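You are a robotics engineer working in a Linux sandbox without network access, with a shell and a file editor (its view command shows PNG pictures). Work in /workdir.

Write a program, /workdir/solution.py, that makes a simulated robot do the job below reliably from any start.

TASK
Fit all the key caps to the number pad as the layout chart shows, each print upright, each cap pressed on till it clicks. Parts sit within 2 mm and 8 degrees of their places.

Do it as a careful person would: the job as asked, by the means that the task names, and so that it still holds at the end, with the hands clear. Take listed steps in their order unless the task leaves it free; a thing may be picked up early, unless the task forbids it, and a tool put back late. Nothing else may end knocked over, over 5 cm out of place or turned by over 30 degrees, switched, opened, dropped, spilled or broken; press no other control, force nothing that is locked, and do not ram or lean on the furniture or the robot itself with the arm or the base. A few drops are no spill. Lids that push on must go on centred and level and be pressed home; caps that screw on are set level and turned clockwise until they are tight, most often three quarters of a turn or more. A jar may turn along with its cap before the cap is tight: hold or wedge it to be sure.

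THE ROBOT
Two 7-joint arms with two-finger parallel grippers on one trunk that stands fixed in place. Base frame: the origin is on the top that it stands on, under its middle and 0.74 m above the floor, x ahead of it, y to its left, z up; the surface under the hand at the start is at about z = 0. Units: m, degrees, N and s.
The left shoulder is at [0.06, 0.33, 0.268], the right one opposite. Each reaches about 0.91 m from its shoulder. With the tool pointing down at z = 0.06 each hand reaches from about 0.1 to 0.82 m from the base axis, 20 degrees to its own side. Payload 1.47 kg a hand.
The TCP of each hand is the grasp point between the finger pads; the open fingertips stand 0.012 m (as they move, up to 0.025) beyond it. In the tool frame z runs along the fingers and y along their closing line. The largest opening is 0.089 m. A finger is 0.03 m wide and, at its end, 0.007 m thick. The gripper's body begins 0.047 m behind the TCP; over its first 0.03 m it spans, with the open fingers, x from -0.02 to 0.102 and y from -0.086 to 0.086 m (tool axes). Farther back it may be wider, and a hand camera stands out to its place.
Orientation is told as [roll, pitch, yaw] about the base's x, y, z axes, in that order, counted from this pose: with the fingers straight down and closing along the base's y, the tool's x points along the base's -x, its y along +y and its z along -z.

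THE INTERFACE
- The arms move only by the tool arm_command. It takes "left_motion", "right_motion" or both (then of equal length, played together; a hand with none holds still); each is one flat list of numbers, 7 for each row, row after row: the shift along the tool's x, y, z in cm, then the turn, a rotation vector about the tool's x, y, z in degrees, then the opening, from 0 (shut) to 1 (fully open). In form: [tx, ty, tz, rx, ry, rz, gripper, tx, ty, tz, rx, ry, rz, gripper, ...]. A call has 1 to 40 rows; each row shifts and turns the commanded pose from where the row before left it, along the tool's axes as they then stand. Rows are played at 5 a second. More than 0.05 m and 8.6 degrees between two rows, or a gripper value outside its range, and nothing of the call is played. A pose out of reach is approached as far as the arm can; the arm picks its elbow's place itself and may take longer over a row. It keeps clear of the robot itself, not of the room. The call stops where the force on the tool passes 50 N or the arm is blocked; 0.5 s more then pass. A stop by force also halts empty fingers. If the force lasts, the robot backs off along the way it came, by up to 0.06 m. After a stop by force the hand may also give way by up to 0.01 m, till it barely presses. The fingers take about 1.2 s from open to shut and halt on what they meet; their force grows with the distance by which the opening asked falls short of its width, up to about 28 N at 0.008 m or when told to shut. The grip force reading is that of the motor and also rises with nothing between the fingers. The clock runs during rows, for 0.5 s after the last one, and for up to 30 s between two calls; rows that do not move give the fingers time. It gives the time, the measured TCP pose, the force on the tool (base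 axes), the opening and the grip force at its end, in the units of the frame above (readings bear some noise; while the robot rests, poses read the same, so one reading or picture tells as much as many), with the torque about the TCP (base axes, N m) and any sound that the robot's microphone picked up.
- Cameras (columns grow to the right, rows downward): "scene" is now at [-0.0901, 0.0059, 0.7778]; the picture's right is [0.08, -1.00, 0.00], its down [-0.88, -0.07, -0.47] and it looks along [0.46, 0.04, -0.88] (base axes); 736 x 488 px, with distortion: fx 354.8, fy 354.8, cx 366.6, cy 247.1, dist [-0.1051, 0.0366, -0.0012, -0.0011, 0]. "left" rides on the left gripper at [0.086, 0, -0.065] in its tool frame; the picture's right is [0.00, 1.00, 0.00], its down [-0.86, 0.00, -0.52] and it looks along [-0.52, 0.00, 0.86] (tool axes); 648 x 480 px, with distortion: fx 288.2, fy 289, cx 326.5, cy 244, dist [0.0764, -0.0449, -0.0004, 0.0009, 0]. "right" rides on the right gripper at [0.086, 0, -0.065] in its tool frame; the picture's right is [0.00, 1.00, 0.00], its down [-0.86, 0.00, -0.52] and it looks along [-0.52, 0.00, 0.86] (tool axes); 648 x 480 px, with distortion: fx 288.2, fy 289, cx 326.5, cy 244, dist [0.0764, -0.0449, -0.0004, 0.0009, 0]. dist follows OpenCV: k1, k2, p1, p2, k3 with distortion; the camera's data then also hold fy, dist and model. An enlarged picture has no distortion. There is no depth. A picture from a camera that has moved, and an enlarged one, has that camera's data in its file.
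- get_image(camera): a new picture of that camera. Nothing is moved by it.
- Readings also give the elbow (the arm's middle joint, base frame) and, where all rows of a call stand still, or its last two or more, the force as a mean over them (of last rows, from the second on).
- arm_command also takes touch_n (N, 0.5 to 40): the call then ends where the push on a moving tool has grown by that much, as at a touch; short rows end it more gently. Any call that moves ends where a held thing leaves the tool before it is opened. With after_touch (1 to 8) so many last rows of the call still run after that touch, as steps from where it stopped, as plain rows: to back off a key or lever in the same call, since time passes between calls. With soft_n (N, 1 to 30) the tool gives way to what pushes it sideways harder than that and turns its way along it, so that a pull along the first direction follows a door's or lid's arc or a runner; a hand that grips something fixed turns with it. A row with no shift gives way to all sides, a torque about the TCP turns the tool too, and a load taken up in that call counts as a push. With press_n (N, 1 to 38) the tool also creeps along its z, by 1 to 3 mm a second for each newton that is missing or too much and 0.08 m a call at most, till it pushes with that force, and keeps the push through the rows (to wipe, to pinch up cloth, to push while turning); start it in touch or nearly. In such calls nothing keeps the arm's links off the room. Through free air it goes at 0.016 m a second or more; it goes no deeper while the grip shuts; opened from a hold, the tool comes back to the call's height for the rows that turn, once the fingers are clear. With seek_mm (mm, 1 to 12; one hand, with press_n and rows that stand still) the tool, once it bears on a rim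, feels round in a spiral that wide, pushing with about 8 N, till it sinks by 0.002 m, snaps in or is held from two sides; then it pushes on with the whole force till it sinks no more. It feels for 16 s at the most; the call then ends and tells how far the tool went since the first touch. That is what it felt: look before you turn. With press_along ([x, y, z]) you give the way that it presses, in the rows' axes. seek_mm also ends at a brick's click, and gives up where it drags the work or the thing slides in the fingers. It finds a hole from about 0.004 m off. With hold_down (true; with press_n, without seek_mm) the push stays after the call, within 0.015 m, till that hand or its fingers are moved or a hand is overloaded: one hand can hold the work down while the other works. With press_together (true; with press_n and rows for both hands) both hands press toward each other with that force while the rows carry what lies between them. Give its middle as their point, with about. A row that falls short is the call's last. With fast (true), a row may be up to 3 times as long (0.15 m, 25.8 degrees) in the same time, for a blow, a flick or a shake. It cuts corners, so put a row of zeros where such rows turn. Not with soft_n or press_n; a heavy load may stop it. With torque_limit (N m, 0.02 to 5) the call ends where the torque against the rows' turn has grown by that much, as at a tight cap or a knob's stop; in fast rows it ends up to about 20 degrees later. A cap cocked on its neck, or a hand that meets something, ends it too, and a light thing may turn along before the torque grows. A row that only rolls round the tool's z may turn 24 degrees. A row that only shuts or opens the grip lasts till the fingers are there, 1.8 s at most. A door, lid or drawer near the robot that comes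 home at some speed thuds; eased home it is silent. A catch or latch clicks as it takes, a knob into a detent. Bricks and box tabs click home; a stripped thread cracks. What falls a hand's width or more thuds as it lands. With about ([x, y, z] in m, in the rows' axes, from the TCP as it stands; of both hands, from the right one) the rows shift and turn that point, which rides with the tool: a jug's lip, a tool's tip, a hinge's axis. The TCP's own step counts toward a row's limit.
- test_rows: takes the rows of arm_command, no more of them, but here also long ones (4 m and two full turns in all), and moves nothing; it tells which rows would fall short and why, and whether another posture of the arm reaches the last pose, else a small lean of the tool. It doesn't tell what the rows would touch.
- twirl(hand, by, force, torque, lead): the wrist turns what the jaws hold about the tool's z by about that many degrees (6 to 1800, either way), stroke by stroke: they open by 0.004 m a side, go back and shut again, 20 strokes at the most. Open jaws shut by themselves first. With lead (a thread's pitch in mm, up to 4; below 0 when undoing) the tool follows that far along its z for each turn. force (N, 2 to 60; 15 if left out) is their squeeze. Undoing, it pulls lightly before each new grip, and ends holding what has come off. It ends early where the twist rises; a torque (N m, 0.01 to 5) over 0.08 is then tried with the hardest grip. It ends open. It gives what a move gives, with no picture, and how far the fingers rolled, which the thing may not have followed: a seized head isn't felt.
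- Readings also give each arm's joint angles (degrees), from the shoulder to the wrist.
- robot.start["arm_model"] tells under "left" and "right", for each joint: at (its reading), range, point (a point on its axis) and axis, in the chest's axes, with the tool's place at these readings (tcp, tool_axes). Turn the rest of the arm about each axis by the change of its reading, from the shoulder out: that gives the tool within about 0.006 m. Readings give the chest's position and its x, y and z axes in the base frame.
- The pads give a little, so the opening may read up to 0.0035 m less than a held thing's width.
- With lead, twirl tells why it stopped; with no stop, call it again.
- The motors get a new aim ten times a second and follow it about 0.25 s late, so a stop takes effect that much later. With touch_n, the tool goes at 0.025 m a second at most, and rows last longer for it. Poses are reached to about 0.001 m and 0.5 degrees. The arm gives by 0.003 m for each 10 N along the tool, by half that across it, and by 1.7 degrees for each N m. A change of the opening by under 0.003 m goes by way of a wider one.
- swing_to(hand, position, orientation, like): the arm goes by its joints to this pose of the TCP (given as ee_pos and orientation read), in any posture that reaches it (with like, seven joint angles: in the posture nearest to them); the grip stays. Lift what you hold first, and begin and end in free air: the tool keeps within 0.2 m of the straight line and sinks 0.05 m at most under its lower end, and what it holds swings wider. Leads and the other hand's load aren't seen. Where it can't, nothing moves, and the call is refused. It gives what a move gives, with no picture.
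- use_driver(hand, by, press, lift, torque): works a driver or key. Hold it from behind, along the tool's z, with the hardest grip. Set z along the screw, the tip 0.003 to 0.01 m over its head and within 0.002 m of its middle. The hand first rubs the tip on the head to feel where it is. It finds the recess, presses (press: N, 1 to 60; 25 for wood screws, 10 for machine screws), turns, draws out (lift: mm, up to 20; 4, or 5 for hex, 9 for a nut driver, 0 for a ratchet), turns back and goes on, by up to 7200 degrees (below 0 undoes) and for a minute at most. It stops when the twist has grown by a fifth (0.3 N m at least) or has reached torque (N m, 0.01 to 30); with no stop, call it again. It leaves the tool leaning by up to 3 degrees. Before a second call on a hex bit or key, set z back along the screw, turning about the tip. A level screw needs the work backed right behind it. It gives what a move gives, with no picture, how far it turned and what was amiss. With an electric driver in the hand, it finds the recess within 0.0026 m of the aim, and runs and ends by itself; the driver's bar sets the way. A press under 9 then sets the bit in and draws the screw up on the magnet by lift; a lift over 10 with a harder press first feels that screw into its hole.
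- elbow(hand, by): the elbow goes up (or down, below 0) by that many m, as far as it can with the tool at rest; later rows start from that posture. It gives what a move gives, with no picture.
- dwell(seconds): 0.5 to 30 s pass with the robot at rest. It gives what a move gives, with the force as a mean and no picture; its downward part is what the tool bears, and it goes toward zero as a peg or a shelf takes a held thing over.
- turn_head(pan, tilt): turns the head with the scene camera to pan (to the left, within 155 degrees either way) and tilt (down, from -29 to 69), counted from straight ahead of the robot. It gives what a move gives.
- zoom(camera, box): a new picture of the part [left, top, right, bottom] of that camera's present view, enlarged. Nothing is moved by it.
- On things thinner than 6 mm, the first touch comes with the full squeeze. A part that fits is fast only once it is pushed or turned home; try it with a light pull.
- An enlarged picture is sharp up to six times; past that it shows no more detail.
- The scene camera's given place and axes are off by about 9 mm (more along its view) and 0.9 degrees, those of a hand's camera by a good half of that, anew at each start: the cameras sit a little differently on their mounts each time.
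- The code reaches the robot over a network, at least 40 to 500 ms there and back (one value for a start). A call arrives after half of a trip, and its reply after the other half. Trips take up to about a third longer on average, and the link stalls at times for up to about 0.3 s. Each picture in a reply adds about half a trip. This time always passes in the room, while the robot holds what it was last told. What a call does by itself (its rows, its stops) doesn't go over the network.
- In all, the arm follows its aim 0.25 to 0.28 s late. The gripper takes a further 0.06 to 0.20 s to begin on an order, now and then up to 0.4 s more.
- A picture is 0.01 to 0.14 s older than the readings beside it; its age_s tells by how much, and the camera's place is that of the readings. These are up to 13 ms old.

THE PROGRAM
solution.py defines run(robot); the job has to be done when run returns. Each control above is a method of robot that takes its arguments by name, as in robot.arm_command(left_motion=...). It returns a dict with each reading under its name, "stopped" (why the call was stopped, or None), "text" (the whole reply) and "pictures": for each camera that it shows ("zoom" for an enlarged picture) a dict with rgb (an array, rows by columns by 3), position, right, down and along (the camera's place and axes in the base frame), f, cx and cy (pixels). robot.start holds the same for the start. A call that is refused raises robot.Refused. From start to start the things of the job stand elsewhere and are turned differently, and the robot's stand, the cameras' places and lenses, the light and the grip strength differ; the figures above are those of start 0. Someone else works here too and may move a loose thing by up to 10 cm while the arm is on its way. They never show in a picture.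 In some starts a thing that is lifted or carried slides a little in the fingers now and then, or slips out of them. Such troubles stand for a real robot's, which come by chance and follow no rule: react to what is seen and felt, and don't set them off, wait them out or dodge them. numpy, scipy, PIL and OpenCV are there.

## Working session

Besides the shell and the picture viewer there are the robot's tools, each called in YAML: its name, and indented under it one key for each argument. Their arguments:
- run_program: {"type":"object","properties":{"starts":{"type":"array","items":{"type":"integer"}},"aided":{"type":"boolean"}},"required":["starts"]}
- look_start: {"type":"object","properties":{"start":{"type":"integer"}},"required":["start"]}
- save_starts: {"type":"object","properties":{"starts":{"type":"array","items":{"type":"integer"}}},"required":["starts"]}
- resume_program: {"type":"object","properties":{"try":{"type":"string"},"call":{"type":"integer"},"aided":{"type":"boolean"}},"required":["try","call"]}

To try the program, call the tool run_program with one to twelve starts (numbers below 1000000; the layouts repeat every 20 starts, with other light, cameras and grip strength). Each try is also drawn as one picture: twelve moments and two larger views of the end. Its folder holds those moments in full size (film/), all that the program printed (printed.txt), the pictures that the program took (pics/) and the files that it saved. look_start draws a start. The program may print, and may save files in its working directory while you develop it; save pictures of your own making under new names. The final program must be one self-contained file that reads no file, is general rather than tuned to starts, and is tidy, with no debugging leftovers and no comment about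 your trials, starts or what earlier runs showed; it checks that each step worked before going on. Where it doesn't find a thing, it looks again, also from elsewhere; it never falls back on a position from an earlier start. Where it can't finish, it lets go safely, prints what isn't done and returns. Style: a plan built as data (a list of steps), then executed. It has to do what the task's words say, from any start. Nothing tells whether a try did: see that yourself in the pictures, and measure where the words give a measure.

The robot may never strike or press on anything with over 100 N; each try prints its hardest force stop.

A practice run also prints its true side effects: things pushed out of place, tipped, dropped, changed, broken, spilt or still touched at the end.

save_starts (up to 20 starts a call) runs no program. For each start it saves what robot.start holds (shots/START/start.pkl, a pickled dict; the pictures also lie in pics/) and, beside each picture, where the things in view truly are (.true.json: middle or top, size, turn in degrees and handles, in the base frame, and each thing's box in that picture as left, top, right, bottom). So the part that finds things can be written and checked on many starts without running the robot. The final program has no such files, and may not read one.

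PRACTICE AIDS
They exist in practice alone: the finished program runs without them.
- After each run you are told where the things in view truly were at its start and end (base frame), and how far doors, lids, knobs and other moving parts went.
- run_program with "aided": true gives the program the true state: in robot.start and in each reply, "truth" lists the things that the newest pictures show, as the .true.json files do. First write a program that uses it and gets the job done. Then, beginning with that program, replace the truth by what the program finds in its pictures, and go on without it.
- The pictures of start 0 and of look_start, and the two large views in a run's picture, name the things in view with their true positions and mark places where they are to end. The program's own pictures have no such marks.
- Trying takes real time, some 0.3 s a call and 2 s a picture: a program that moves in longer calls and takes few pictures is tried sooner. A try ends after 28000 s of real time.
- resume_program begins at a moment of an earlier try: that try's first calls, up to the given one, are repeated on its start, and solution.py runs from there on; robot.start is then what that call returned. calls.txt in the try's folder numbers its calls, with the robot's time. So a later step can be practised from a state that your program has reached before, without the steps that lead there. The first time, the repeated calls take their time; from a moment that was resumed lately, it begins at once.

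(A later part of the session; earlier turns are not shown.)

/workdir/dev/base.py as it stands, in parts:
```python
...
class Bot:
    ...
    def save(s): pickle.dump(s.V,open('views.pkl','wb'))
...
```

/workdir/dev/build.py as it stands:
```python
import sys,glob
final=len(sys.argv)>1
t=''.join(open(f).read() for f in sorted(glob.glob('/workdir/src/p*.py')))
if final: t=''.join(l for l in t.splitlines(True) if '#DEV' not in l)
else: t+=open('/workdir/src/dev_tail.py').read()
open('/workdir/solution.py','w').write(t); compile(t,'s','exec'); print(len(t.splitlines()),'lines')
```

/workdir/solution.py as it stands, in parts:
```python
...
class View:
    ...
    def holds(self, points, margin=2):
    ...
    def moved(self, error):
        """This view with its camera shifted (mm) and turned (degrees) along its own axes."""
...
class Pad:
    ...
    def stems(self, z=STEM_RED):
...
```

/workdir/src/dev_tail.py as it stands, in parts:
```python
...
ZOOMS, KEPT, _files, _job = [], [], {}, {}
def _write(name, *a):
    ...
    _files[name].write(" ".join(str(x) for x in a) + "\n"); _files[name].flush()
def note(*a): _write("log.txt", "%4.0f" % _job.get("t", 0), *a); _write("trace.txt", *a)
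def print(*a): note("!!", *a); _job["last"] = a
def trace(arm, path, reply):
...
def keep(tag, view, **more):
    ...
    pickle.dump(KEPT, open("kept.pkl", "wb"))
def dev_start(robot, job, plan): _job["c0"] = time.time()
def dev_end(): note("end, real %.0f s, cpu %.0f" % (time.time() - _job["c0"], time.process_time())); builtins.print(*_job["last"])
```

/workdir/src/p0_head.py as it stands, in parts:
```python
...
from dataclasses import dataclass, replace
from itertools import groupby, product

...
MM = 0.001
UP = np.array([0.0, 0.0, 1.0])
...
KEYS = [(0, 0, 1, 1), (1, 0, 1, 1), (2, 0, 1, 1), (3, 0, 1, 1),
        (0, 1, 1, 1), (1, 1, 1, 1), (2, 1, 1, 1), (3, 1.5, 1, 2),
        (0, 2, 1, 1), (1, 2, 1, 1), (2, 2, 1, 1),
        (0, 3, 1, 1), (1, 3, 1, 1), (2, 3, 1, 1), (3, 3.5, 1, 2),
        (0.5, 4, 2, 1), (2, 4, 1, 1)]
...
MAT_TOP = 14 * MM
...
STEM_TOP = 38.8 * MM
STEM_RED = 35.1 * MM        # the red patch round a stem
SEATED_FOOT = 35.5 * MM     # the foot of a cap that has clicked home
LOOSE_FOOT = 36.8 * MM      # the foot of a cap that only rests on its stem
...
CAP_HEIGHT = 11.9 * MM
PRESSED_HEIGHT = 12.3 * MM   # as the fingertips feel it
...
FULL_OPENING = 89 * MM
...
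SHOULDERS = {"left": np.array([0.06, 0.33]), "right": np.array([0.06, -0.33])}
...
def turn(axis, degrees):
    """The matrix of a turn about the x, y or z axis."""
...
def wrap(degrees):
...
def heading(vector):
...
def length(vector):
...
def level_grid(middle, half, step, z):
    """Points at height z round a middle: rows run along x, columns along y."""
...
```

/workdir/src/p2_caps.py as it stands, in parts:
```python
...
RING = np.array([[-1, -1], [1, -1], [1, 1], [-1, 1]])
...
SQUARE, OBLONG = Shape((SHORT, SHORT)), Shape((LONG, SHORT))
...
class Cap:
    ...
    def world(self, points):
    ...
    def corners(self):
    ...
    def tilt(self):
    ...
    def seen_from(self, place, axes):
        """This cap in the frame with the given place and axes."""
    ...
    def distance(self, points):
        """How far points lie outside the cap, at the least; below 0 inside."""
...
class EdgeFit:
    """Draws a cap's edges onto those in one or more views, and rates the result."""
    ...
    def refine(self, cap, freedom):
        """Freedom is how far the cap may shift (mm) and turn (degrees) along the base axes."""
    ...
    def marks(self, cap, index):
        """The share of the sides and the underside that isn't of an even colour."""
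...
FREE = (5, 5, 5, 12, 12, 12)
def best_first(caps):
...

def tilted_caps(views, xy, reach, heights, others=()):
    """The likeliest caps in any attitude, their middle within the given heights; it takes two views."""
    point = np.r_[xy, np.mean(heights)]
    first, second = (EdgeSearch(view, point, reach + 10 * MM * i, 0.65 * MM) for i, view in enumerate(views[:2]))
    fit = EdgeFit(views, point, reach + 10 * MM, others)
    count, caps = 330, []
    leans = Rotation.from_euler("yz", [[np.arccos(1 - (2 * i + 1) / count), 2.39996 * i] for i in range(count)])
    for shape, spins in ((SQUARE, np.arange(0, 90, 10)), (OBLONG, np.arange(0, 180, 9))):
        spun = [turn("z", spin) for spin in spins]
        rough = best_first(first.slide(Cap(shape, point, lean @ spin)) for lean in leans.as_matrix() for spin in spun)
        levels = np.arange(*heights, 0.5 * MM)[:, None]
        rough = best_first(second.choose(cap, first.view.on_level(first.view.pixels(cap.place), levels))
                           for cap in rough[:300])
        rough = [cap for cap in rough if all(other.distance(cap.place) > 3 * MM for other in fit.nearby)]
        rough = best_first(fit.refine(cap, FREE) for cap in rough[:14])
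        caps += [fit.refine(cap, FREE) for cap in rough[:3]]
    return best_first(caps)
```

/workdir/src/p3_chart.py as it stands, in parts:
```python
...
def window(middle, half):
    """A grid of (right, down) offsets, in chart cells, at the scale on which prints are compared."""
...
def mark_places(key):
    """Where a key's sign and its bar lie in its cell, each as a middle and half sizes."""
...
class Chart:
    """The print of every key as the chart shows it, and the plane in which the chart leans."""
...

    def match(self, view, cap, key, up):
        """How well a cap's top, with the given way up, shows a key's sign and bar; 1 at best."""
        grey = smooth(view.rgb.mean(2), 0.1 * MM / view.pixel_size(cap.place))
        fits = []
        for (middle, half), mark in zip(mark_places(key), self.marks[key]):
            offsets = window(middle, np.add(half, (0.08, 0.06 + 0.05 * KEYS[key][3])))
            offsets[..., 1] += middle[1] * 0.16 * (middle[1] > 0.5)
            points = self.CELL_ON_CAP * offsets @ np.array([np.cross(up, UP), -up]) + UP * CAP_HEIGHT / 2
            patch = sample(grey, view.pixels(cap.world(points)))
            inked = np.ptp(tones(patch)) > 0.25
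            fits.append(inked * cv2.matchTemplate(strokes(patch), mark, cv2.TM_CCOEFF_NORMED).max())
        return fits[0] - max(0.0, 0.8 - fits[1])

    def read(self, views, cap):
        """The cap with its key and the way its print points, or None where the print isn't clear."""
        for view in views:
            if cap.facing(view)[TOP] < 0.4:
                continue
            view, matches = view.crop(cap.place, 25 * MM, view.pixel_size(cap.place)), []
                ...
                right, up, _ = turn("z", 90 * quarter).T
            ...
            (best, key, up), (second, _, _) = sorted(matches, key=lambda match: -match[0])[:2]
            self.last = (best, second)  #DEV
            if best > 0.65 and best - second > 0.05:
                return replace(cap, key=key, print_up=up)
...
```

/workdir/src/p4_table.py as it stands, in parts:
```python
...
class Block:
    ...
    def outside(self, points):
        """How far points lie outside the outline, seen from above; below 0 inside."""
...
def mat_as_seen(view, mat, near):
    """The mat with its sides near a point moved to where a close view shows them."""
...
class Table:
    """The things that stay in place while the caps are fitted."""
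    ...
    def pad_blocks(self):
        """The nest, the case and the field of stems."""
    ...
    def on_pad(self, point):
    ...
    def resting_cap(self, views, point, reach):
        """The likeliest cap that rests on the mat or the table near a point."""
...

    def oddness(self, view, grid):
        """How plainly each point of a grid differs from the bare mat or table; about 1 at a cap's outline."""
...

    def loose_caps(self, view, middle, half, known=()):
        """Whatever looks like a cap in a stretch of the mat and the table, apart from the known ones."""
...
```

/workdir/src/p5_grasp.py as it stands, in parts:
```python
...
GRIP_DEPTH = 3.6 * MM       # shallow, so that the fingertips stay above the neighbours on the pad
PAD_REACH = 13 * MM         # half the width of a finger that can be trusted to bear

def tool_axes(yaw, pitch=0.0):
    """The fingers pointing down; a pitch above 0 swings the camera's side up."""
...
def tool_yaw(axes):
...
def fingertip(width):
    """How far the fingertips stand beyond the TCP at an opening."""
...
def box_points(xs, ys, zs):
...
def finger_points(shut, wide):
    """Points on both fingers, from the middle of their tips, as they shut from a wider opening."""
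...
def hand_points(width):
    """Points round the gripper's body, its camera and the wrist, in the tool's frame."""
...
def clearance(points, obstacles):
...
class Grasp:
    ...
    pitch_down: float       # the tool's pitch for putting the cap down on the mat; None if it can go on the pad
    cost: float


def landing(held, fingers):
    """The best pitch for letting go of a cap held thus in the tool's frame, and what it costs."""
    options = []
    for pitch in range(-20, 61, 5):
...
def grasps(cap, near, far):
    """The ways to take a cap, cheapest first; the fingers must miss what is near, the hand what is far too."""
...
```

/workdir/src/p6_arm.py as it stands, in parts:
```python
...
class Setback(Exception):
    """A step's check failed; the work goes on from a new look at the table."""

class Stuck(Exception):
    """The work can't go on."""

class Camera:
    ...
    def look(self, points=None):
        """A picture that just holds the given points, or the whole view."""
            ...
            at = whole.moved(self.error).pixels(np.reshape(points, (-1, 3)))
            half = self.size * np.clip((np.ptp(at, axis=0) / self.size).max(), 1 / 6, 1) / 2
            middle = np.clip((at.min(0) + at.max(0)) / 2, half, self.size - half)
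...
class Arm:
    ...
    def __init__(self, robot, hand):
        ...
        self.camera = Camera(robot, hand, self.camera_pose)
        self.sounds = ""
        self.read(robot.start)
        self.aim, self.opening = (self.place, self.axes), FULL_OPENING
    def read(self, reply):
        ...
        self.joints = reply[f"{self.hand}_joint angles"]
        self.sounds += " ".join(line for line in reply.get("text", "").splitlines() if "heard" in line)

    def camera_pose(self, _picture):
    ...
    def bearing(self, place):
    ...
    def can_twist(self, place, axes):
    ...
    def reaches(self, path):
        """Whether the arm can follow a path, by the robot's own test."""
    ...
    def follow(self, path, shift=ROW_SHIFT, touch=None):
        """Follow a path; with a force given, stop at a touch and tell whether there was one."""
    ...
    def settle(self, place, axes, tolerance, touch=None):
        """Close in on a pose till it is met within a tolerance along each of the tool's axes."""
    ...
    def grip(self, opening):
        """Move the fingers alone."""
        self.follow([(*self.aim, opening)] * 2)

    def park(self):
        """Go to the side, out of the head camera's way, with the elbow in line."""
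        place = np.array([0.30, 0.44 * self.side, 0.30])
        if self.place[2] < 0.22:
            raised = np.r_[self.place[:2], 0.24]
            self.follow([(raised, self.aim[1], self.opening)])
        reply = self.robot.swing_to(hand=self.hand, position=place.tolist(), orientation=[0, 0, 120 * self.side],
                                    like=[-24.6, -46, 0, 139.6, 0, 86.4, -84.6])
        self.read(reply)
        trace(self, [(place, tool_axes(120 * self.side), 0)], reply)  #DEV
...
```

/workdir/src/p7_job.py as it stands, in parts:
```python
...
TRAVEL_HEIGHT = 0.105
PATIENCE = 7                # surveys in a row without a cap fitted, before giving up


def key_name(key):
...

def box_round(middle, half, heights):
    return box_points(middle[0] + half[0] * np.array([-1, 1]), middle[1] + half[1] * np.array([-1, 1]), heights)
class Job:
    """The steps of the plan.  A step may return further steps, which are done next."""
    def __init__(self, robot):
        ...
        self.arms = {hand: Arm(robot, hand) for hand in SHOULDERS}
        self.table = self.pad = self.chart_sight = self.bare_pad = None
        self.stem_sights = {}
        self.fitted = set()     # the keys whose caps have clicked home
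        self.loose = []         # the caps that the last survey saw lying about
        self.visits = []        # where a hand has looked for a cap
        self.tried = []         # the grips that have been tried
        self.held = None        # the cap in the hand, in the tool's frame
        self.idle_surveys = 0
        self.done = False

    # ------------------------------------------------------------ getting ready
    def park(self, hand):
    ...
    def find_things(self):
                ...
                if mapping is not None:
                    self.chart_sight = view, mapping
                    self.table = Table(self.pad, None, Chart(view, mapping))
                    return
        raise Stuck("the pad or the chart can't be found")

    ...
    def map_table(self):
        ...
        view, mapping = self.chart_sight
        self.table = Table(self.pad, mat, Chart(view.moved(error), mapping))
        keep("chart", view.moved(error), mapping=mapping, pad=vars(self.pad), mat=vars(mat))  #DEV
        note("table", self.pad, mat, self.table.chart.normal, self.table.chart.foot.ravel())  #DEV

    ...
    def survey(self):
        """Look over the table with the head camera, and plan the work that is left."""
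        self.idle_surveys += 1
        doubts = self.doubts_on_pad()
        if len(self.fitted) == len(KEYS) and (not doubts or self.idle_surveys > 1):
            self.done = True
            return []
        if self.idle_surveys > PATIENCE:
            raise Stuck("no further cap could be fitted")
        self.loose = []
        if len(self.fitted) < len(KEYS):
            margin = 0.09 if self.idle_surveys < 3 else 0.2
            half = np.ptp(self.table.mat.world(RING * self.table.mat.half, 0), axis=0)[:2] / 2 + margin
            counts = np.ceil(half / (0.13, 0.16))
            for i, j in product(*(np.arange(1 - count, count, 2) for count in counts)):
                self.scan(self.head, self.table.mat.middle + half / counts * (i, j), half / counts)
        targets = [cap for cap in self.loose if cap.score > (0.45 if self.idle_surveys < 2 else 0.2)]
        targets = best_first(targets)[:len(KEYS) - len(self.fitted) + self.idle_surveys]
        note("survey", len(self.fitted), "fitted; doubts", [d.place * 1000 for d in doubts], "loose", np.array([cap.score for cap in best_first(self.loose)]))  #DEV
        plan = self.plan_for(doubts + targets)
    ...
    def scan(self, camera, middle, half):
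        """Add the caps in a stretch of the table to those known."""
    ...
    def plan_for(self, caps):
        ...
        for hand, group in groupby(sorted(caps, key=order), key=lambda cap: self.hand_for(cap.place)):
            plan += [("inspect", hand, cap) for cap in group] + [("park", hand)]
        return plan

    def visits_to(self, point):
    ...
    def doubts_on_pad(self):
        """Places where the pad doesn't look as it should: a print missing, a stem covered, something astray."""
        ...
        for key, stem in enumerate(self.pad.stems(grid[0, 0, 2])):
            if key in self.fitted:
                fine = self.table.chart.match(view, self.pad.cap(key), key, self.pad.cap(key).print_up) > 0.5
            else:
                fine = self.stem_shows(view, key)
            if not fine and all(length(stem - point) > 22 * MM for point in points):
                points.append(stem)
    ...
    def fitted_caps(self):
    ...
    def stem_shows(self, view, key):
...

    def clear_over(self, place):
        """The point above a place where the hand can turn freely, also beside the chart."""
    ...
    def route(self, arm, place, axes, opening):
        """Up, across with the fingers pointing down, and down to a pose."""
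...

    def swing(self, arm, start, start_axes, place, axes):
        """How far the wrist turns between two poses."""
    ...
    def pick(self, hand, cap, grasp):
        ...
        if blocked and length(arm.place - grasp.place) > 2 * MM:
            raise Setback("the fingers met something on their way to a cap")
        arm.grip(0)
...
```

View /workdir/v/a.png

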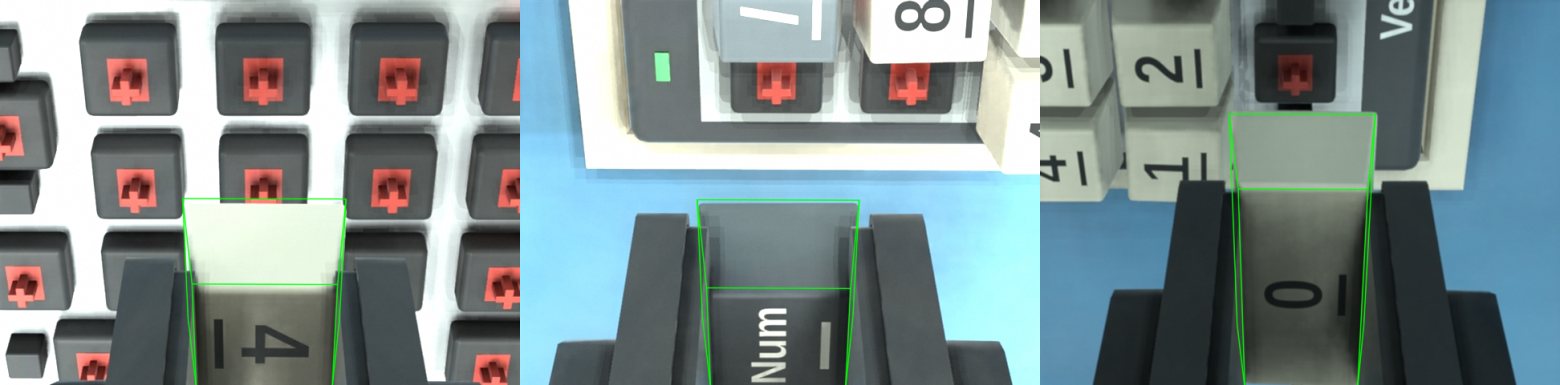

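```bash
cd /workdir && cp -r src dev/src_v1 && python - <<'E'
def sub(f,a,b,n=1):
    s=open(f).read(); assert s.count(a)>=1,(f,a); open(f,'w').write(s.replace(a,b))
f='src/p3_chart.py'
sub(f,'''    def match(self, view, cap, key, up):
        """How well a cap's top, with the given way up, shows a key's sign and bar; 1 at best."""
''','''    def match(self, view, cap, key, up, slack=0.11):
        """How well a cap's top, with the given way up, shows a key's sign and bar; 1 at best."""
''')
sub(f,'''        for (middle, half), mark in zip(mark_places(key), self.marks[key]):
            offsets = window(middle, np.add(half, (0.08, 0.06 + 0.05 * KEYS[key][3])))
            offsets[..., 1] += middle[1] * 0.16 * (middle[1] > 0.5)
''','''        spread = (-0.12, 0.12) if KEYS[key][3] == 2 else (0, -0.04)
        for (middle, half), mark, lower in zip(mark_places(key), self.marks[key], spread):
            offsets = window(np.add(middle, (0, lower)), np.add(half, slack))
''')
sub(f,'''            self.last = (best, second)  #DEV
''','''            self.last = "%.2f/%.2f" % (best, second)  #DEV
''')
f='src/p6_arm.py'
sub(f,'''            half = self.size * np.clip((np.ptp(at, axis=0) / self.size).max(), 1 / 6, 1) / 2''','''            half = self.size * np.clip(1.05 * (np.ptp(at, axis=0) / self.size).max(), 1 / 6, 1) / 2''')
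sub(f,'''        self.sounds = ""
''','''        self.snaps = 0
''')
sub(f,'''        self.sounds += " ".join(line for line in reply.get("text", "").splitlines() if "heard" in line)
''','''        self.snaps += sum("heard" in line and ("snap" in line or "click" in line)
                          for line in reply.get("text", "").splitlines())
''')
sub(f,'''        """Move the fingers alone."""
        self.follow([(*self.aim, opening)] * 2)
''','''        """Move the fingers alone."""
        self.follow([(*self.aim, opening)] * 2)

    def wait_for_fingers(self):
        for _ in range(3):
            if abs(self.width - self.opening) > 1.5 * MM:
                self.grip(self.opening)

    def swing(self, start, goal):
        """How far the wrist turns between two poses."""
        return abs(self.twist(*goal) - self.twist(*start))
''')
s=open('src/p7_job.py').read()
a=s.index('    def swing(self, arm, start'); 
head=s[:a]
tail='''    def square_axes(self, axes, pitch=0):
        """The tool's axes, square with the pad, that lie nearest to the given ones."""
        return tool_axes(self.pad.yaw + 90 * round((tool_yaw(axes) - self.pad.yaw) / 90), pitch)

    def seat_axes(self, cap, axes):
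        """The tool's axes that turn a cap, held with the given axes, upright for the pad."""
        return self.square_axes(turn("z", self.pad.yaw - heading(cap.axes @ cap.print_up)) @ axes)

    def close_look(self, arm, point, yaws):
        """A picture from just above a point, at the first of the yaws that the hand can take."""
        place = self.clear_over(point + 0.08 * UP)
        for pitch, yaw in product((0, 15), yaws):
            axes = tool_axes(yaw, pitch)
            if self.table.chart.distance(place + hand_points(FULL_OPENING) @ axes.T).min() < 0.01:
                continue
            path = self.route(arm, place, axes, FULL_OPENING)
            if arm.reaches(path):
                arm.follow(path + path[-1:])
                arm.wait_for_fingers()
                view = arm.camera.look(point + box_points([-0.04, 0.04], [-0.052, 0.052], [0]) @ tool_axes(yaw).T)
                keep("look", view, seen=point, fitted=sorted(self.fitted))  #DEV
                return view
        raise Skip(f"the {arm.hand} hand can't look at {spot_name(point)}")

    def first_look(self, arm, cap):
        """A close picture along a cap's sides, its long ones if it can be; from another side at each visit."""
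        def effort(quarter):
            goal = cap.place, tool_axes(yaw + 90 * quarter)
            return arm.swing(arm.aim, goal) + 360 * (cap.shape is OBLONG and quarter % 2)

        if abs(arm.joints[2]) > 50:
            arm.park()
        yaw = heading(cap.axes[:, 0 if cap.shape is OBLONG else np.abs(cap.axes[2, :2]).argmin()])
        quarters = np.roll(sorted(range(4), key=effort), -self.visits_to(cap.place))
        self.visits.append(cap.place)
        return self.close_look(arm, cap.place, yaw + 90 * quarters)

    def second_look(self, arm, point):
        """A close picture from another side than the last one."""
        yaw = tool_yaw(arm.axes)
        yaws = sorted([yaw + 80, yaw - 80], key=lambda yaw: abs(arm.twist(point, tool_axes(yaw)) - 180))
        return self.close_look(arm, point, yaws + [yaw + 50, yaw - 50, yaw + 150])

    def rests_on_stem(self, view, key):
        """Whether a view shows a key's cap lying square on its stem."""
        seat = self.pad.cap(key, LOOSE_FOOT)
        seen = EdgeFit([view], seat.place, 3 * MM, self.fitted_caps()).refine(seat, (2, 2, 0.3, 2, 2, 5))
        read = self.table.chart.read([view], seen)
        note("  on stem", (seen.place - seat.place)[:2] * 1000, "tilt %.1f yaw %.1f score %.2f" % (seen.tilt(), wrap(heading(seen.axes @ seen.print_up) - self.pad.yaw), seen.score), "key", key, read and read.key, self.table.chart.last)  #DEV
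        return (read is not None and read.key == key and seen.score > 0.3 and seen.tilt() < 8
                and length(seen.place - seat.place) < 2 * MM
                and abs(wrap(heading(read.axes @ read.print_up) - self.pad.yaw)) < 8)

    # ------------------------------------------------------------ finding one cap

    def inspect(self, hand, seen):
        """Measure a cap on the mat or the table from close by, and plan what to do with it."""
        arm, chart = self.arms[hand], self.table.chart
        if len(self.fitted) == len(KEYS):
            return []
        note("inspect", hand, seen.place * 1000, "tilt %.0f score %.2f" % (seen.tilt(), seen.score), "again", self.visits_to(seen.place))  #DEV
        view = self.first_look(arm, seen)
        about = [cap for cap in self.table.loose_caps(view, seen.place[:2], np.full(2, 0.045)) if cap.score > 0.25]
        cap = min(about, key=lambda cap: length(cap.place - seen.place), default=None)
        if cap is None or length((cap.place - seen.place)[:2]) > 25 * MM:
            raise Skip(f"no cap lies at {spot_name(seen.place)} now")
        about = [other for other in about if length(other.place - cap.place) > 13 * MM]
        table = replace(self.table, mat=mat_as_seen(view, self.table.mat, cap.place))
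        read = cap.score > 0.6 and cap.tilt() < 5 and chart.read([view], cap)
        note("  first", cap.place * 1000, "tilt %.0f score %.2f" % (cap.tilt(), cap.score), "key", read and read.key, chart.last, "others", np.array([o.score for o in about]))  #DEV
        if not read or read.key in self.fitted or table.mat.outside(cap.place) > 0:
            views = [view, self.second_look(arm, cap.place)]
            cap = table.any_cap(views, cap.place)
            note("  two views", cap.place * 1000, "tilt %.0f score %.2f" % (cap.tilt(), cap.score))  #DEV
            if cap.score < 0.5:
                raise Skip(f"no cap can be made out at {spot_name(seen.place)}")
            read = cap.tilt() < 12 and chart.read(views, cap)
        return self.plan_grip(hand, table, read or cap, about)

    def inspect_pad(self, hand, point):
        """Find out from close by what is amiss at a place on the pad, and plan what to do about it."""
        arm, views = self.arms[hand], []
        note("inspect_pad", hand, point * 1000, "again", self.visits_to(point))  #DEV
        near = [key for key, stem in enumerate(self.pad.stems()) if length((stem - point)[:2]) < 16 * MM]
        for _ in range(2):
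            square = Cap(SQUARE, point, turn("z", self.pad.yaw))
            views.append(self.second_look(arm, point) if views else self.first_look(arm, square))
            for key in set(near) - self.fitted:
                if self.failed_presses[key] < 2 and self.rests_on_stem(views[-1], key):
                    return [("press", hand, key)]
        landmarks = [(view, self.landmark(key)) for view in views for key in range(len(KEYS))
                     if view.holds(self.landmark(key), 30) and self.looks_right(view, key)]
        cap = self.table.stray_cap(views, point, self.fitted_caps(), landmarks)
        note("  stray", cap and (cap.place * 1000, round(cap.tilt()), round(cap.score, 2)))  #DEV
        if cap is None or cap.score < 0.5:
            raise Skip(f"no loose cap can be made out on the pad at {spot_name(point)}")
        read = cap.tilt() < 12 and self.table.chart.read(views, cap)
        return self.plan_grip(hand, self.table, read or cap, [])

    def plan_grip(self, hand, table, cap, about):
        """The steps that take a cap to its stem, or else to a better rest on the mat."""
        if cap.key in self.fitted:
            print(f"A second cap reads as {key_name(cap.key)}.")
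            cap = replace(cap, key=None)
        upright = cap.tilt() < 5 and not table.on_pad(cap.place)
        if self.moves > (1 if upright and cap.key is None else 5):
            raise Skip(f"the cap at {spot_name(cap.place)} can't be made ready")
        grasp = self.choose_grasp(self.arms[hand], table, cap, about)
        self.loose = [other for other in self.loose if length(other.place - cap.place) > 15 * MM]
        if grasp.pitch_down is not None:
            return [("pick", hand, cap, grasp), ("put_down", hand, grasp.pitch_down)]
        return [("pick", hand, cap, grasp), ("carry", hand), ("seat", hand), ("check_seat", hand, cap.key),
                ("press", hand, cap.key)]

    def choose_grasp(self, arm, table, cap, about):
        """The cheapest grip that the arm can reach."""
        def cost(grasp):
            pose = grasp.place, grasp.axes
            total = grasp.cost + arm.swing(arm.aim, pose) / 200
            total += 4 * sum(np.trace(axes.T @ grasp.axes) > 2.9 and length(place - grasp.place) < 6 * MM
                             for place, axes in self.tried)
            if grasp.pitch_down is None:
                seat = self.pad.cap(cap.key).place, self.seat_axes(cap, grasp.axes)
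                fingers = seat[0] + finger_points(15 * MM, 20 * MM) @ seat[1].T
                total += arm.swing(pose, seat) / 200 + 20 * (not arm.can_twist(*seat))
                total += clearance(fingers, self.fitted_caps()) < 0
                total += 4 * sum(key == cap.key and np.allclose(axes, seat[1]) for key, axes in self.tried_seats)
            return total

        near, far = [table.mat] + about, table.pad_blocks() + self.fitted_caps()
        if table.pad_blocks()[0].outside(cap.place) < 0.04:
            near, far = near + far, []
        far += [table.chart] + [other for other in self.loose if 0.04 < length(other.place - cap.place) < 0.16]
        refused = []
        for grasp in sorted(grasps(cap, near, far)[:120], key=cost):
            if any(np.allclose(axes, grasp.axes) for axes in refused):
                continue
            path = self.route(arm, grasp.above(), grasp.axes, grasp.opening)
            if arm.reaches(path + [(grasp.place, grasp.axes, grasp.opening)]):
                note("  grasp cost %.1f yaw %.0f pitch %.0f" % (grasp.cost, tool_yaw(grasp.axes), np.degrees(np.arcsin(grasp.axes[2, 0]))), (cap.place - grasp.place) @ grasp.axes * 1000, round(grasp.opening * 1000), grasp.pitch_down, "key", cap.key)  #DEV
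                return grasp
            refused.append(grasp.axes)
        raise Skip(f"the {arm.hand} hand finds no grip on the cap at {spot_name(cap.place)}")

    # ------------------------------------------------------------ handling one cap

    def pick(self, hand, cap, grasp):
        """Close the fingers on a cap, check that they hold something of its width, and lift it."""
        arm = self.arms[hand]
        self.tried.append((grasp.place, grasp.axes))
        arm.follow(self.route(arm, grasp.above(), grasp.axes, grasp.opening))
        arm.settle(grasp.above(), grasp.axes, np.array([1.2, 1.0, 3]) * MM)
        arm.wait_for_fingers()
        blocked = (arm.follow([(grasp.place, grasp.axes, grasp.opening)], touch=4)
                   or arm.settle(grasp.place, grasp.axes, np.array([1.5, 1.3, 0.6]) * MM, touch=4))
        if blocked and length(arm.place - grasp.place) > 2 * MM:
            raise Setback("the fingers met something on their way to a cap")
        arm.grip(0)
        if not -6 * MM < arm.width - grasp.width < 2 * MM:
            raise Setback(f"the fingers shut to {arm.width / MM:.0f} mm, not on the cap's {grasp.width / MM:.0f} mm")
        held = cap.seen_from(arm.place, arm.axes)
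        across = held.axes[:, np.abs(held.axes[1]).argmax()]
        squaring = Rotation.from_rotvec(np.cross(across * np.sign(across[1]), [0, 1, 0])).as_matrix()
        if self.table.on_pad(cap.place) and arm.follow([(arm.aim[0] + 8 * MM * UP, arm.aim[1], 0)], 2 * MM, touch=8):
            raise Setback("the cap on the pad holds fast")
        self.held = replace(held, place=held.place * [1, 0, 1], axes=squaring @ held.axes)
        arm.follow([(self.clear_over(arm.aim[0] + 0.02 * UP), arm.aim[1], 0)])
        self.check_hold(arm)

    def check_hold(self, arm):
        if arm.width < 5 * MM:
            self.held = None
            raise Setback("the cap slipped out of the fingers")

    def over_stem(self, axes, foot):
        """The place of the TCP that has the held cap over its stem, with its foot at a height."""
        return self.pad.cap(self.held.key, foot).place - axes @ self.held.place

    def carry(self, hand):
        """Carry the cap over its stem, and look whether the stem is free and the cap is still held as it was."""
        arm, key = self.arms[hand], self.held.key
        axes = self.seat_axes(self.held.seen_from(np.zeros(3), arm.axes.T), arm.axes)
        self.tried_seats.append((key, axes))
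        arm.follow(self.route(arm, self.clear_over(self.over_stem(axes, LOOSE_FOOT)), axes, 0))
        self.check_hold(arm)
        view = arm.camera.look(np.vstack([arm.place + (self.held.corners() - [3 * MM, 0, 0]) @ arm.axes.T,
                                          box_round(self.pad.stems()[key], (0.012, 0.012), [STEM_RED])]))
        keep("held", view, place=arm.place, axes=arm.axes, held=(self.held.place, self.held.axes), key=key)  #DEV
        if not self.stem_shows(view, key):
            raise Setback(f"the stem of {key_name(key)} doesn't show")
        view = view.seen_from(arm.place, arm.axes)
        seen = EdgeFit([view], self.held.place, 3 * MM).refine(self.held, (3, 0.3, 0.1, 0.5, 5, 0.5))
        read = self.table.chart.read([view], seen)
        note("  held", (seen.place - self.held.place) * 1000, "lean %.1f score %.2f" % (180 - seen.tilt(), seen.score), "key", read and read.key, self.table.chart.last, "w", arm.width)  #DEV
        if not read or read.key != key or seen.tilt() < 174 or length(seen.place - self.held.place) > 1.5 * MM:
            raise Setback("the cap has moved in the fingers")
        self.held = replace(self.held, place=(self.held.place + 2 * seen.place) / 3 * [1, 0, 1])

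    def seat(self, hand):
        """Lower the cap onto its stem and let go."""
        arm, key = self.arms[hand], self.held.key
        axes, tolerance = self.square_axes(arm.axes), np.array([0.6, 0.6, 2]) * MM
        high, low = (self.over_stem(axes, foot) for foot in (SEATED_FOOT + CAP_HEIGHT + 5 * MM, STEM_TOP + 2.5 * MM))
        arm.follow([(high, axes, 0)])
        arm.settle(high, axes, 1.5 * tolerance)
        self.check_hold(arm)
        snaps = arm.snaps
        if not (arm.follow([(low, axes, 0)], 4 * MM, touch=2.5) or arm.settle(low, axes, tolerance, touch=2.5)):
            arm.follow([(self.over_stem(axes, LOOSE_FOOT - MM), axes, 0)], MM, touch=2)
        miss = arm.place - self.over_stem(axes, LOOSE_FOOT)
        note("  seat miss", miss @ axes * 1000, "w", arm.width, "snaps", arm.snaps - snaps)  #DEV
        if arm.snaps > snaps:
            self.clicked.add(key)
        self.check_hold(arm)
        if key not in self.clicked and (miss[2] > 5.5 * MM or length(miss[:2]) > 1.7 * MM):
            raise Setback(f"the cap doesn't go down on {key_name(key)}")
        self.held, self.failed_presses[key] = None, 0
        opening = arm.width + 6 * MM
        arm.follow([(*arm.aim, opening)] * 2 + [(arm.aim[0] + 12 * MM * UP, axes, opening)], 6 * MM)

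    def check_seat(self, hand, key):
        """Look at the cap on its stem before pressing it."""
        arm, seat = self.arms[hand], self.pad.cap(key, LOOSE_FOOT)
        arm.follow([(seat.place + 0.08 * UP, self.square_axes(arm.axes), 0)] * 2)
        view = arm.camera.look(box_round(seat.place, (0.025, 0.025), [seat.place[2]]))
        keep("seat", view, key=key, fitted=sorted(self.fitted))  #DEV
        if not self.rests_on_stem(view, key):
            raise Setback(f"the cap doesn't sit square on {key_name(key)}")

    def press(self, hand, key):
        """Press a cap with the shut fingertips till it clicks: flat, or else with their edge alone."""
        arm = self.arms[hand]
        self.failed_presses[key] += 1
        for pitch, force in ((0, 14), (10, 14), (10, 22)):
            axes = self.square_axes(arm.axes, pitch)
            home = self.pad.stems(SEATED_FOOT + PRESSED_HEIGHT)[key] - axes @ [-FINGER_EDGE * (pitch > 0), 0, fingertip(0)]
            arm.follow(self.route(arm, home + 7 * MM * UP, axes, 0))
            arm.settle(home + 7 * MM * UP, axes, np.array([1.2, 1.0, 2]) * MM)
            arm.wait_for_fingers()
            snaps = arm.snaps
            if arm.follow([(home + 1.7 * MM * UP, axes, 0)], 1.5 * MM, touch=2) and arm.place[2] > home[2] + 2.5 * MM:
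                raise Setback(f"the cap on {key_name(key)} stands {(arm.place - home)[2] / MM:.1f} mm proud")
            felt = arm.follow([(home - 0.6 * MM * force * UP, axes, 0)], MM, touch=force)
            proud = arm.place[2] - home[2]
            arm.follow([(self.clear_over(home), axes, 0)])
            note("  pressed %.1f" % (proud * 1000), "pitch", pitch, "felt", felt, "snaps", arm.snaps - snaps)  #DEV
            if arm.snaps > snaps:
                self.clicked.add(key)
            if key in self.clicked and -2 * MM < proud < 1.8 * MM:
                self.fitted.add(key)
                self.idle_surveys = self.setbacks = self.moves = 0
                return
        raise Setback(f"the cap on {key_name(key)} didn't click home")

    def free_places(self, arm, pitch):
        """Places on the mat for the held cap, each with the pose that sets it there, the best first."""
        mat, options = self.table.mat, []
        others = [cap for cap in self.loose if cap.score > 0.3]
        obstacles = others + self.table.pad_blocks() + self.fitted_caps() + [self.table.chart]
        parts = np.vstack([self.held.corners(), finger_points(0.015, 0.02) + UP * fingertip(arm.width)])
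        handy = SHOULDERS[arm.hand] + [0.3, -0.15 * arm.side]
        for along, across, twist in product((-0.4, -0.15, 0.1, 0.35), (0.4, 0.5, 0.6, 0.7), range(60, 301, 30)):
            spot = mat.world(mat.half * (along, across * arm.side), MAT_TOP)
            axes = tool_axes(arm.bearing(spot) + arm.side * twist, pitch)
            place = spot - axes @ self.held.place * [1, 1, 0] - (parts @ axes[2]).min() * UP
            if clearance(place + hand_points(0.045) @ axes.T, obstacles) > 12 * MM:
                room = min([0.07] + [length((cap.place - spot)[:2]) for cap in others])
                effort = arm.swing(arm.aim, (place, axes)) / 90 + length(spot[:2] - handy) / 0.1
                options.append((effort - room / 0.005 + 2 * self.visits_to(spot), spot, place, axes))
        return [option[1:] for option in sorted(options, key=lambda option: option[0])]

    def is_free(self, arm, spot):
        """Whether the hand's camera shows bare mat round a spot below the hand."""
        view = arm.camera.look(box_round(spot, (0.04, 0.04), [MAT_TOP]))
        keep("spot", view, spot=spot)  #DEV
        grid = level_grid(spot[:2], (0.04, 0.04), MM, MAT_TOP)
        in_view = (length(grid - spot) < 0.035) & ((grid - spot) @ arm.axes[:, 0] > -0.008)
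        return np.mean(self.table.oddness(view, grid)[in_view] > 2) < 0.05

    def put_down(self, hand, pitch):
        """Put the held cap on a free part of the mat, tipping it by the tool's pitch."""
        arm, taken = self.arms[hand], []
        self.moves += 1
        for spot, place, axes in self.free_places(arm, pitch)[:60]:
            if any(length(spot - other) < 0.04 for other in taken) or not arm.reaches(self.route(arm, place, axes, 0)):
                continue
            arm.follow(self.route(arm, self.clear_over(spot), tool_axes(tool_yaw(axes)), 0))
            self.check_hold(arm)
            if not self.is_free(arm, spot):
                taken.append(spot)
                continue
            arm.follow(self.route(arm, place + 0.015 * UP, axes, 0))
            self.check_hold(arm)
            arm.follow([(place - 6 * MM * UP, axes, 0)], 2 * MM, touch=2.5)
            note("  put down", spot * 1000, "yaw %.0f pitch %d" % (tool_yaw(axes), pitch), (arm.place - place) * 1000)  #DEV
            cap, self.held = self.held.seen_from(-arm.place @ arm.axes, arm.axes.T), None
            opening, raised = arm.width + 12 * MM, arm.aim[0] + MM * UP
            arm.follow([(*arm.aim, opening)] * 2 + [(raised, axes, opening), (raised - 0.03 * axes[:, 2], axes, opening)], 0.01)
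            return [("inspect", hand, replace(cap, place=spot + 7 * MM * UP))]
        raise Setback("there is no free place for the cap")

    def let_go(self, hand):
        """Free a hand where it is: lower what it holds till it touches, open and rise."""
        arm, held, self.held = self.arms[hand], self.held, None
        arm.aim = arm.place, arm.axes
        if held is not None and arm.width > 5 * MM:
            arm.follow([(np.r_[arm.place[:2], 0.02], arm.axes, 0)], touch=2.5)
        gripping = arm.opening == 0 and arm.width > 3 * MM
        opening = min(FULL_OPENING, arm.width + 5 * MM) if gripping else arm.opening
        arm.follow([(*arm.aim, opening)] * 2 + [(arm.place - 0.03 * arm.axes[:, 2], arm.axes, opening)], 0.015)

    # ------------------------------------------------------------ when a step fails

    def recovery(self, step, details):
        """The plan that frees the hand after a failed step and takes the work up again."""
        self.setbacks += 1
        hands = [detail for detail in details[:1] if detail in self.arms]
        if self.setbacks > SETBACKS:
            return []
        if self.held is not None and step != "put_down":
            freeing = [("put_down", hand, 0) for hand in hands]
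        else:
            freeing = [("let_go", hand) for hand in hands if step != "let_go"]
        if self.table is None:
            return freeing + PLAN
        return freeing + [("park", hand) for hand in hands] + [("survey",)]


PLAN = [("park", "left"), ("park", "right"), ("find_things",),
        ("sight_stems", "left"), ("park", "left"), ("sight_stems", "right"), ("park", "right"),
        ("map_table",), ("survey",)]


def execute(job, plan):
    """Do the steps of a plan in turn, with those that they add, and plan anew where one fails."""
    while plan:
        dev_step(job, plan)  #DEV
        step, *details = plan.pop(0)
        try:
            plan = (getattr(job, step)(*details) or []) + plan
        except Skip as trouble:
            print(f"Step {step}: {trouble}.")
            job.moves = 0
        except (Setback, job.robot.Refused) as trouble:
            print(f"Step {step}: {trouble}.")
            plan = job.recovery(step, details)


def run(robot):
    robot = dev_robot(robot)  #DEV
    job = Job(robot)
    dev_start(job)  #DEV
    execute(job, list(PLAN))
    if job.setbacks > SETBACKS:
        for hand in job.arms:
            execute(job, [("let_go", hand), ("park", hand)])
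    missing = [key_name(key) for key in range(len(KEYS)) if key not in job.fitted]
    print("Not fitted: " + "; ".join(missing) + "." if missing else "All caps are fitted and have clicked home.")
    dev_end()  #DEV
'''
open('src/p7_job.py','w').write(head+tail)
f='src/p7_job.py'
sub(f,'''PATIENCE = 7                # surveys in a row without a cap fitted, before giving up
''','''PATIENCE = 9                # surveys in a row without a cap fitted, before giving up
SETBACKS = 14               # the same for failed steps
''')
sub(f,'''def box_round(''','''def spot_name(point):
    return f"x = {point[0]:.3f}, y = {point[1]:.3f}"


def box_round(''')
sub(f,'''        self.fitted = set()     # the keys whose caps have clicked home
''','''        self.clicked = set()    # the keys at which a click was heard
        self.fitted = set()     # the keys whose caps are known to be home
''')
sub(f,'''        self.tried = []         # the grips that have been tried
''','''        self.tried = []         # the poses in which caps have been gripped
        self.tried_seats = []   # and the tool's axes with which each was brought to its stem
''')
sub(f,'''        self.idle_surveys = 0
        self.done = False
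''','''        self.moves = 0          # how often the present cap has been put down
        self.failed_presses = [0] * len(KEYS)
        self.idle_surveys = self.setbacks = 0
''')
sub(f,'''                    self.chart_sight = view, mapping
                    self.table = Table(self.pad, None, Chart(view, mapping))
''','''                    self.chart_sight, self.chart = (view, mapping), Chart(view, mapping)
''')
sub(f,'self.table = self.pad = self.chart_sight = self.bare_pad = None','self.pad = self.chart = self.table = self.chart_sight = self.bare_pad = None')
sub(f,'''        self.table = Table(self.pad, mat, Chart(view.moved(error), mapping))
''','''        self.chart = Chart(view.moved(error), mapping)
        self.table = Table(self.pad, mat, self.chart)
''')
sub(f,'self.table.chart','self.chart')
sub(f,'''        chart = self.chart
        lack = 0.11 - chart.distance(np.r_[place[:2], TRAVEL_HEIGHT + 0.047])
        return np.r_[place[:2], max(place[2], TRAVEL_HEIGHT + np.clip(lack / max(chart.normal[2], 0.3), 0, 0.15))]
''','''        lack = 0.11 - self.chart.distance(np.r_[place[:2], TRAVEL_HEIGHT + 0.047])
        return np.r_[place[:2], max(place[2], TRAVEL_HEIGHT + np.clip(lack / max(self.chart.normal[2], 0.3), 0, 0.15))]
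''')
sub(f,'raise Stuck(','raise Setback(')
sub(f,'''        self.idle_surveys += 1
        doubts = self.doubts_on_pad()
        if len(self.fitted) == len(KEYS) and (not doubts or self.idle_surveys > 1):
            self.done = True
            return []
        if self.idle_surveys > PATIENCE:
            raise Setback("no further cap could be fitted")
        self.loose = []
        if len(self.fitted) < len(KEYS):
            margin = 0.09 if self.idle_surveys < 3 else 0.2
            half = np.ptp(self.table.mat.world(RING * self.table.mat.half, 0), axis=0)[:2] / 2 + margin
            counts = np.ceil(half / (0.13, 0.16))
            for i, j in product(*(np.arange(1 - count, count, 2) for count in counts)):
                self.scan(self.head, self.table.mat.middle + half / counts * (i, j), half / counts)
''','''        self.idle_surveys, self.moves = self.idle_surveys + 1, 0
        doubts = self.doubts_on_pad()
        if len(self.fitted) == len(KEYS) or self.idle_surveys > PATIENCE:
            note("last survey; doubts", [d.place * 1000 for d in doubts])  #DEV
            for doubt in doubts:
                print(f"The pad doesn't look as it should at {spot_name(doubt.place)}.")
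            return []
        self.loose, mat = [], self.table.mat
        half = np.ptp(mat.world(RING * mat.half, 0), axis=0)[:2] / 2 + (0.09 if self.idle_surveys < 3 else 0.2)
        counts = np.ceil(half / (0.13, 0.16))
        for i, j in product(*(np.arange(1 - count, count, 2) for count in counts)):
            self.scan(self.head, mat.middle + half / counts * (i, j), half / counts)
''')
sub(f,'''np.array([cap.score for cap in best_first(self.loose)]))''','''np.array([cap.score for cap in best_first(self.loose)][:20 - len(self.fitted)]))''')
sub(f,'''            plan += [("inspect", hand, cap) for cap in group] + [("park", hand)]
''','''            plan += [("inspect_pad", hand, cap.place) if self.table.on_pad(cap.place) else ("inspect", hand, cap)
                     for cap in group] + [("park", hand)]
''')
sub(f,'''            if key in self.fitted:
                fine = self.chart.match(view, self.pad.cap(key), key, self.pad.cap(key).print_up) > 0.5
            else:
                fine = self.stem_shows(view, key)
            if not fine and all(''','''            if not self.looks_right(view, key) and all(''')
sub(f,'''    def clear_over(self, place):''','''    def landmark(self, key):
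        """The middle of what a key should show: its print if it is fitted, or else its stem."""
        return self.pad.stems(SEATED_FOOT + CAP_HEIGHT if key in self.fitted else STEM_RED + MM)[key]

    def looks_right(self, view, key):
        if key not in self.fitted:
            return self.stem_shows(view, key)
        cap = self.pad.cap(key)
        return self.chart.match(view, cap, key, cap.print_up, slack=0.2) > 0.6

    def clear_over(self, place):''')
f='src/p6_arm.py'
sub(f,'''class Stuck(Exception):
    """The work can't go on."""''','''class Skip(Exception):
    """A cap has to be left for now; the plan goes on with the next one."""''')
f='src/p5_grasp.py'
sub(f,'''PAD_REACH = ''','''FINGER_EDGE = 14 * MM       # from the middle of a fingertip to its edge
PAD_REACH = ''')
sub(f,'''    cost: float

''','''    cost: float

    def above(self):
        return self.place - 0.03 * self.axes[:, 2]

''')
f='src/p4_table.py'
sub(f,'''    def oddness(self''','''    def any_cap(self, views, point):
        """The likeliest cap near a point on the mat or the table, also one that leans; it takes two views."""
        flat = self.resting_cap(views, point, 12 * MM)
        flat.score += 0.1
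        for cap in tilted_caps(views, point[:2], 12 * MM, (0.003, 0.034))[:1]:
            alike = flat.axes[:, 2] @ cap.axes[:, 2] > 0.99 and flat.score > 0.6
            if cap.score > flat.score and not alike:
                return cap
        return flat

    def stray_cap(self, views, point, fitted, landmarks):
        """The likeliest cap astray on the pad that is in nothing's way and hides nothing that was seen, or None."""
        def possible(cap):
            sights = [mark + np.linspace(0, 0.25, 50)[:, None] * (view.place - mark) for view, mark in landmarks]
            return (all(cap.distance(sight).min() > -1.5 * MM for sight in sights)
                    and min(solid.distance(cap.corners()).min() for solid in solids) > -3 * MM)

        solids = self.pad_blocks()[:2] + fitted
        caps = tilted_caps(views, point[:2], 14 * MM, (0.026, 0.066), fitted, possible)
        return caps[0] if caps else None

    def oddness(self''')
f='src/p2_caps.py'
sub(f,'def tilted_caps(views, xy, reach, heights, others=()):','def tilted_caps(views, xy, reach, heights, others=(), possible=lambda cap: True):')
sub(f,'''        rough = [cap for cap in rough if all(other.distance(cap.place) > 3 * MM for other in fit.nearby)]
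        rough = best_first(fit.refine(cap, FREE) for cap in rough[:14])
        caps += [fit.refine(cap, FREE) for cap in rough[:3]]
    return best_first(caps)''','''        rough = [cap for cap in rough if all(other.distance(cap.place) > 3 * MM for other in fit.nearby)]
        rough = best_first(fit.refine(cap, FREE) for cap in islice(filter(possible, rough), 14))
        caps += [fit.refine(cap, FREE) for cap in rough[:3]]
    return best_first(filter(possible, caps))''')
sub('src/p0_head.py','import groupby, product','import groupby, islice, product')
s=open('src/dev_tail.py').read()
s=s[:s.index('def dev_start')]+'''Chart.last = ""
RESUME = None
class dev_robot:
    def __init__(s, robot):
        s.r, s.n, s.start, s.Refused = robot, 0, robot.start, robot.Refused
        if RESUME:
            s.n = int(RESUME.split("_")[-1][:-4]); s.start = dict(robot.start, pictures={k: dict(rgb=np.zeros((2, 2, 3))) for k in ("scene", "left", "right")})
    def __getattr__(s, name):
        def call(**k):
            s.n += 1
            return getattr(s.r, name)(**k)
        return call
import os, hashlib
class _P(pickle.Pickler):
    def persistent_id(s, o):
        if isinstance(o, type) and globals().get(o.__name__) is o: return ("g", o.__name__)
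        if isinstance(o, Shape): return ("g", "SQUARE" if o is SQUARE else "OBLONG")
        if isinstance(o, dev_robot): return ("r", 0)
        if isinstance(o, np.ndarray) and o.nbytes > 5000:
            p = os.path.abspath("states/" + hashlib.md5(o.tobytes()).hexdigest() + ".npy")
            if not os.path.exists(p): np.save(p, o)
            return ("a", p)
class _U(pickle.Unpickler):
    def persistent_load(s, p): return globals()[p[1]] if p[0] == "g" else _job["robot"] if p[0] == "r" else np.load(p[1])
def dev_start(job): _job["c0"] = time.time(); _job["robot"] = job.robot; os.makedirs("states", exist_ok=True)
def dev_step(job, plan):
    if RESUME and not _job.get("resumed"):
        _job["resumed"] = True
        old, plan[:] = _U(open(RESUME, "rb")).load(); job.__dict__.update(old.__dict__)
        dev_resumed(job, plan)
    if plan[0][0] in ("inspect", "inspect_pad", "survey", "press", "put_down", "seat", "carry"):
        p = "states/%s_%d.pkl" % (plan[0][0], job.robot.n); _P(open(p, "wb")).dump((job, plan)); _write("trace.txt", p)
    _job["n"] = job.robot
def dev_resumed(job, plan): pass
def dev_end(): note("end, real %.0f s, cpu %.0f" % (time.time() - _job["c0"], time.process_time())); builtins.print(*_job["last"])
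'''
s=s.replace('''_write("log.txt", "%4.0f" % _job.get("t", 0), *a)''','''_write("log.txt", "%4.0f #%d" % (_job.get("t", 0), _job["robot"].n), *a)''').replace('''    _job["n"] = job.robot\n''','')
open('src/dev_tail.py','w').write(s)
open('dev/build.py','w').write('''import sys,glob
mode=sys.argv[1] if len(sys.argv)>1 else 'dev'
t=''.join(open(f).read() for f in sorted(glob.glob('/workdir/src/p*.py')))
if mode=='final': t=''.join(l for l in t.splitlines(True) if '#DEV' not in l)
else: t+=open('/workdir/src/dev_tail.py').read()
if mode.endswith('.pkl'): t=t.replace('RESUME = None','RESUME = "/workdir/%s"'%mode)
for extra in sys.argv[2:]: t+=open(extra).read()
open('/workdir/solution.py','w').write(t); compile(t,'s','exec'); print(len(t.splitlines()),'lines')
''')
E
python dev/build.py; grep -n "Stuck\|self.swing\|self.wait_for\|\.sounds" solution.py; cat > dev/names.py <<'E'
# crude undefined-name / attribute check
import ast,builtins,sys
t=ast.parse(open('/workdir/solution.py').read())
defined=set(dir(builtins)); attrs=set()
for n in ast.walk(t):
    if isinstance(n,(ast.FunctionDef,ast.ClassDef)): defined.add(n.name); attrs.add(n.name)
    if isinstance(n,ast.arg): defined.add(n.arg)
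    if isinstance(n,ast.Name) and isinstance(n.ctx,ast.Store): defined.add(n.id); attrs.add(n.id)
    if isinstance(n,ast.alias): defined.add((n.asname or n.name).split('.')[0])
    if isinstance(n,ast.ExceptHandler) and n.name: defined.add(n.name)
    if isinstance(n,ast.Attribute) and isinstance(n.ctx,ast.Store): attrs.add(n.attr)
used={n.id for n in ast.walk(t) if isinstance(n,ast.Name) and isinstance(n.ctx,ast.Load)}
ua={n.attr for n in ast.walk(t) if isinstance(n,ast.Attribute)}
print('undefined',used-defined)
print('self attrs',{n.attr for n in ast.walk(t) if isinstance(n,ast.Attribute) and isinstance(n.value,ast.Name) and n.value.id in('self','arm','job','cap','table','chart','grasp','view')}-attrs)
strs={n.value for n in ast.walk(t) if isinstance(n,ast.Constant) and isinstance(n.value,str)}
top={n.name for n in ast.walk(t) if isinstance(n,(ast.FunctionDef,ast.ClassDef))}|{x.id for n in t.body if isinstance(n,ast.Assign) for x in ast.walk(n) if isinstance(x,ast.Name) and isinstance(x.ctx,ast.Store)}
print('unused',top-used-ua-strs-{'run','__init__'})
E
python dev/names.py
```

```text
1709 lines
undefined set()
self attrs {'__dict__'}
unused {'__getattr__', 'persistent_id', 'persistent_load'}
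```

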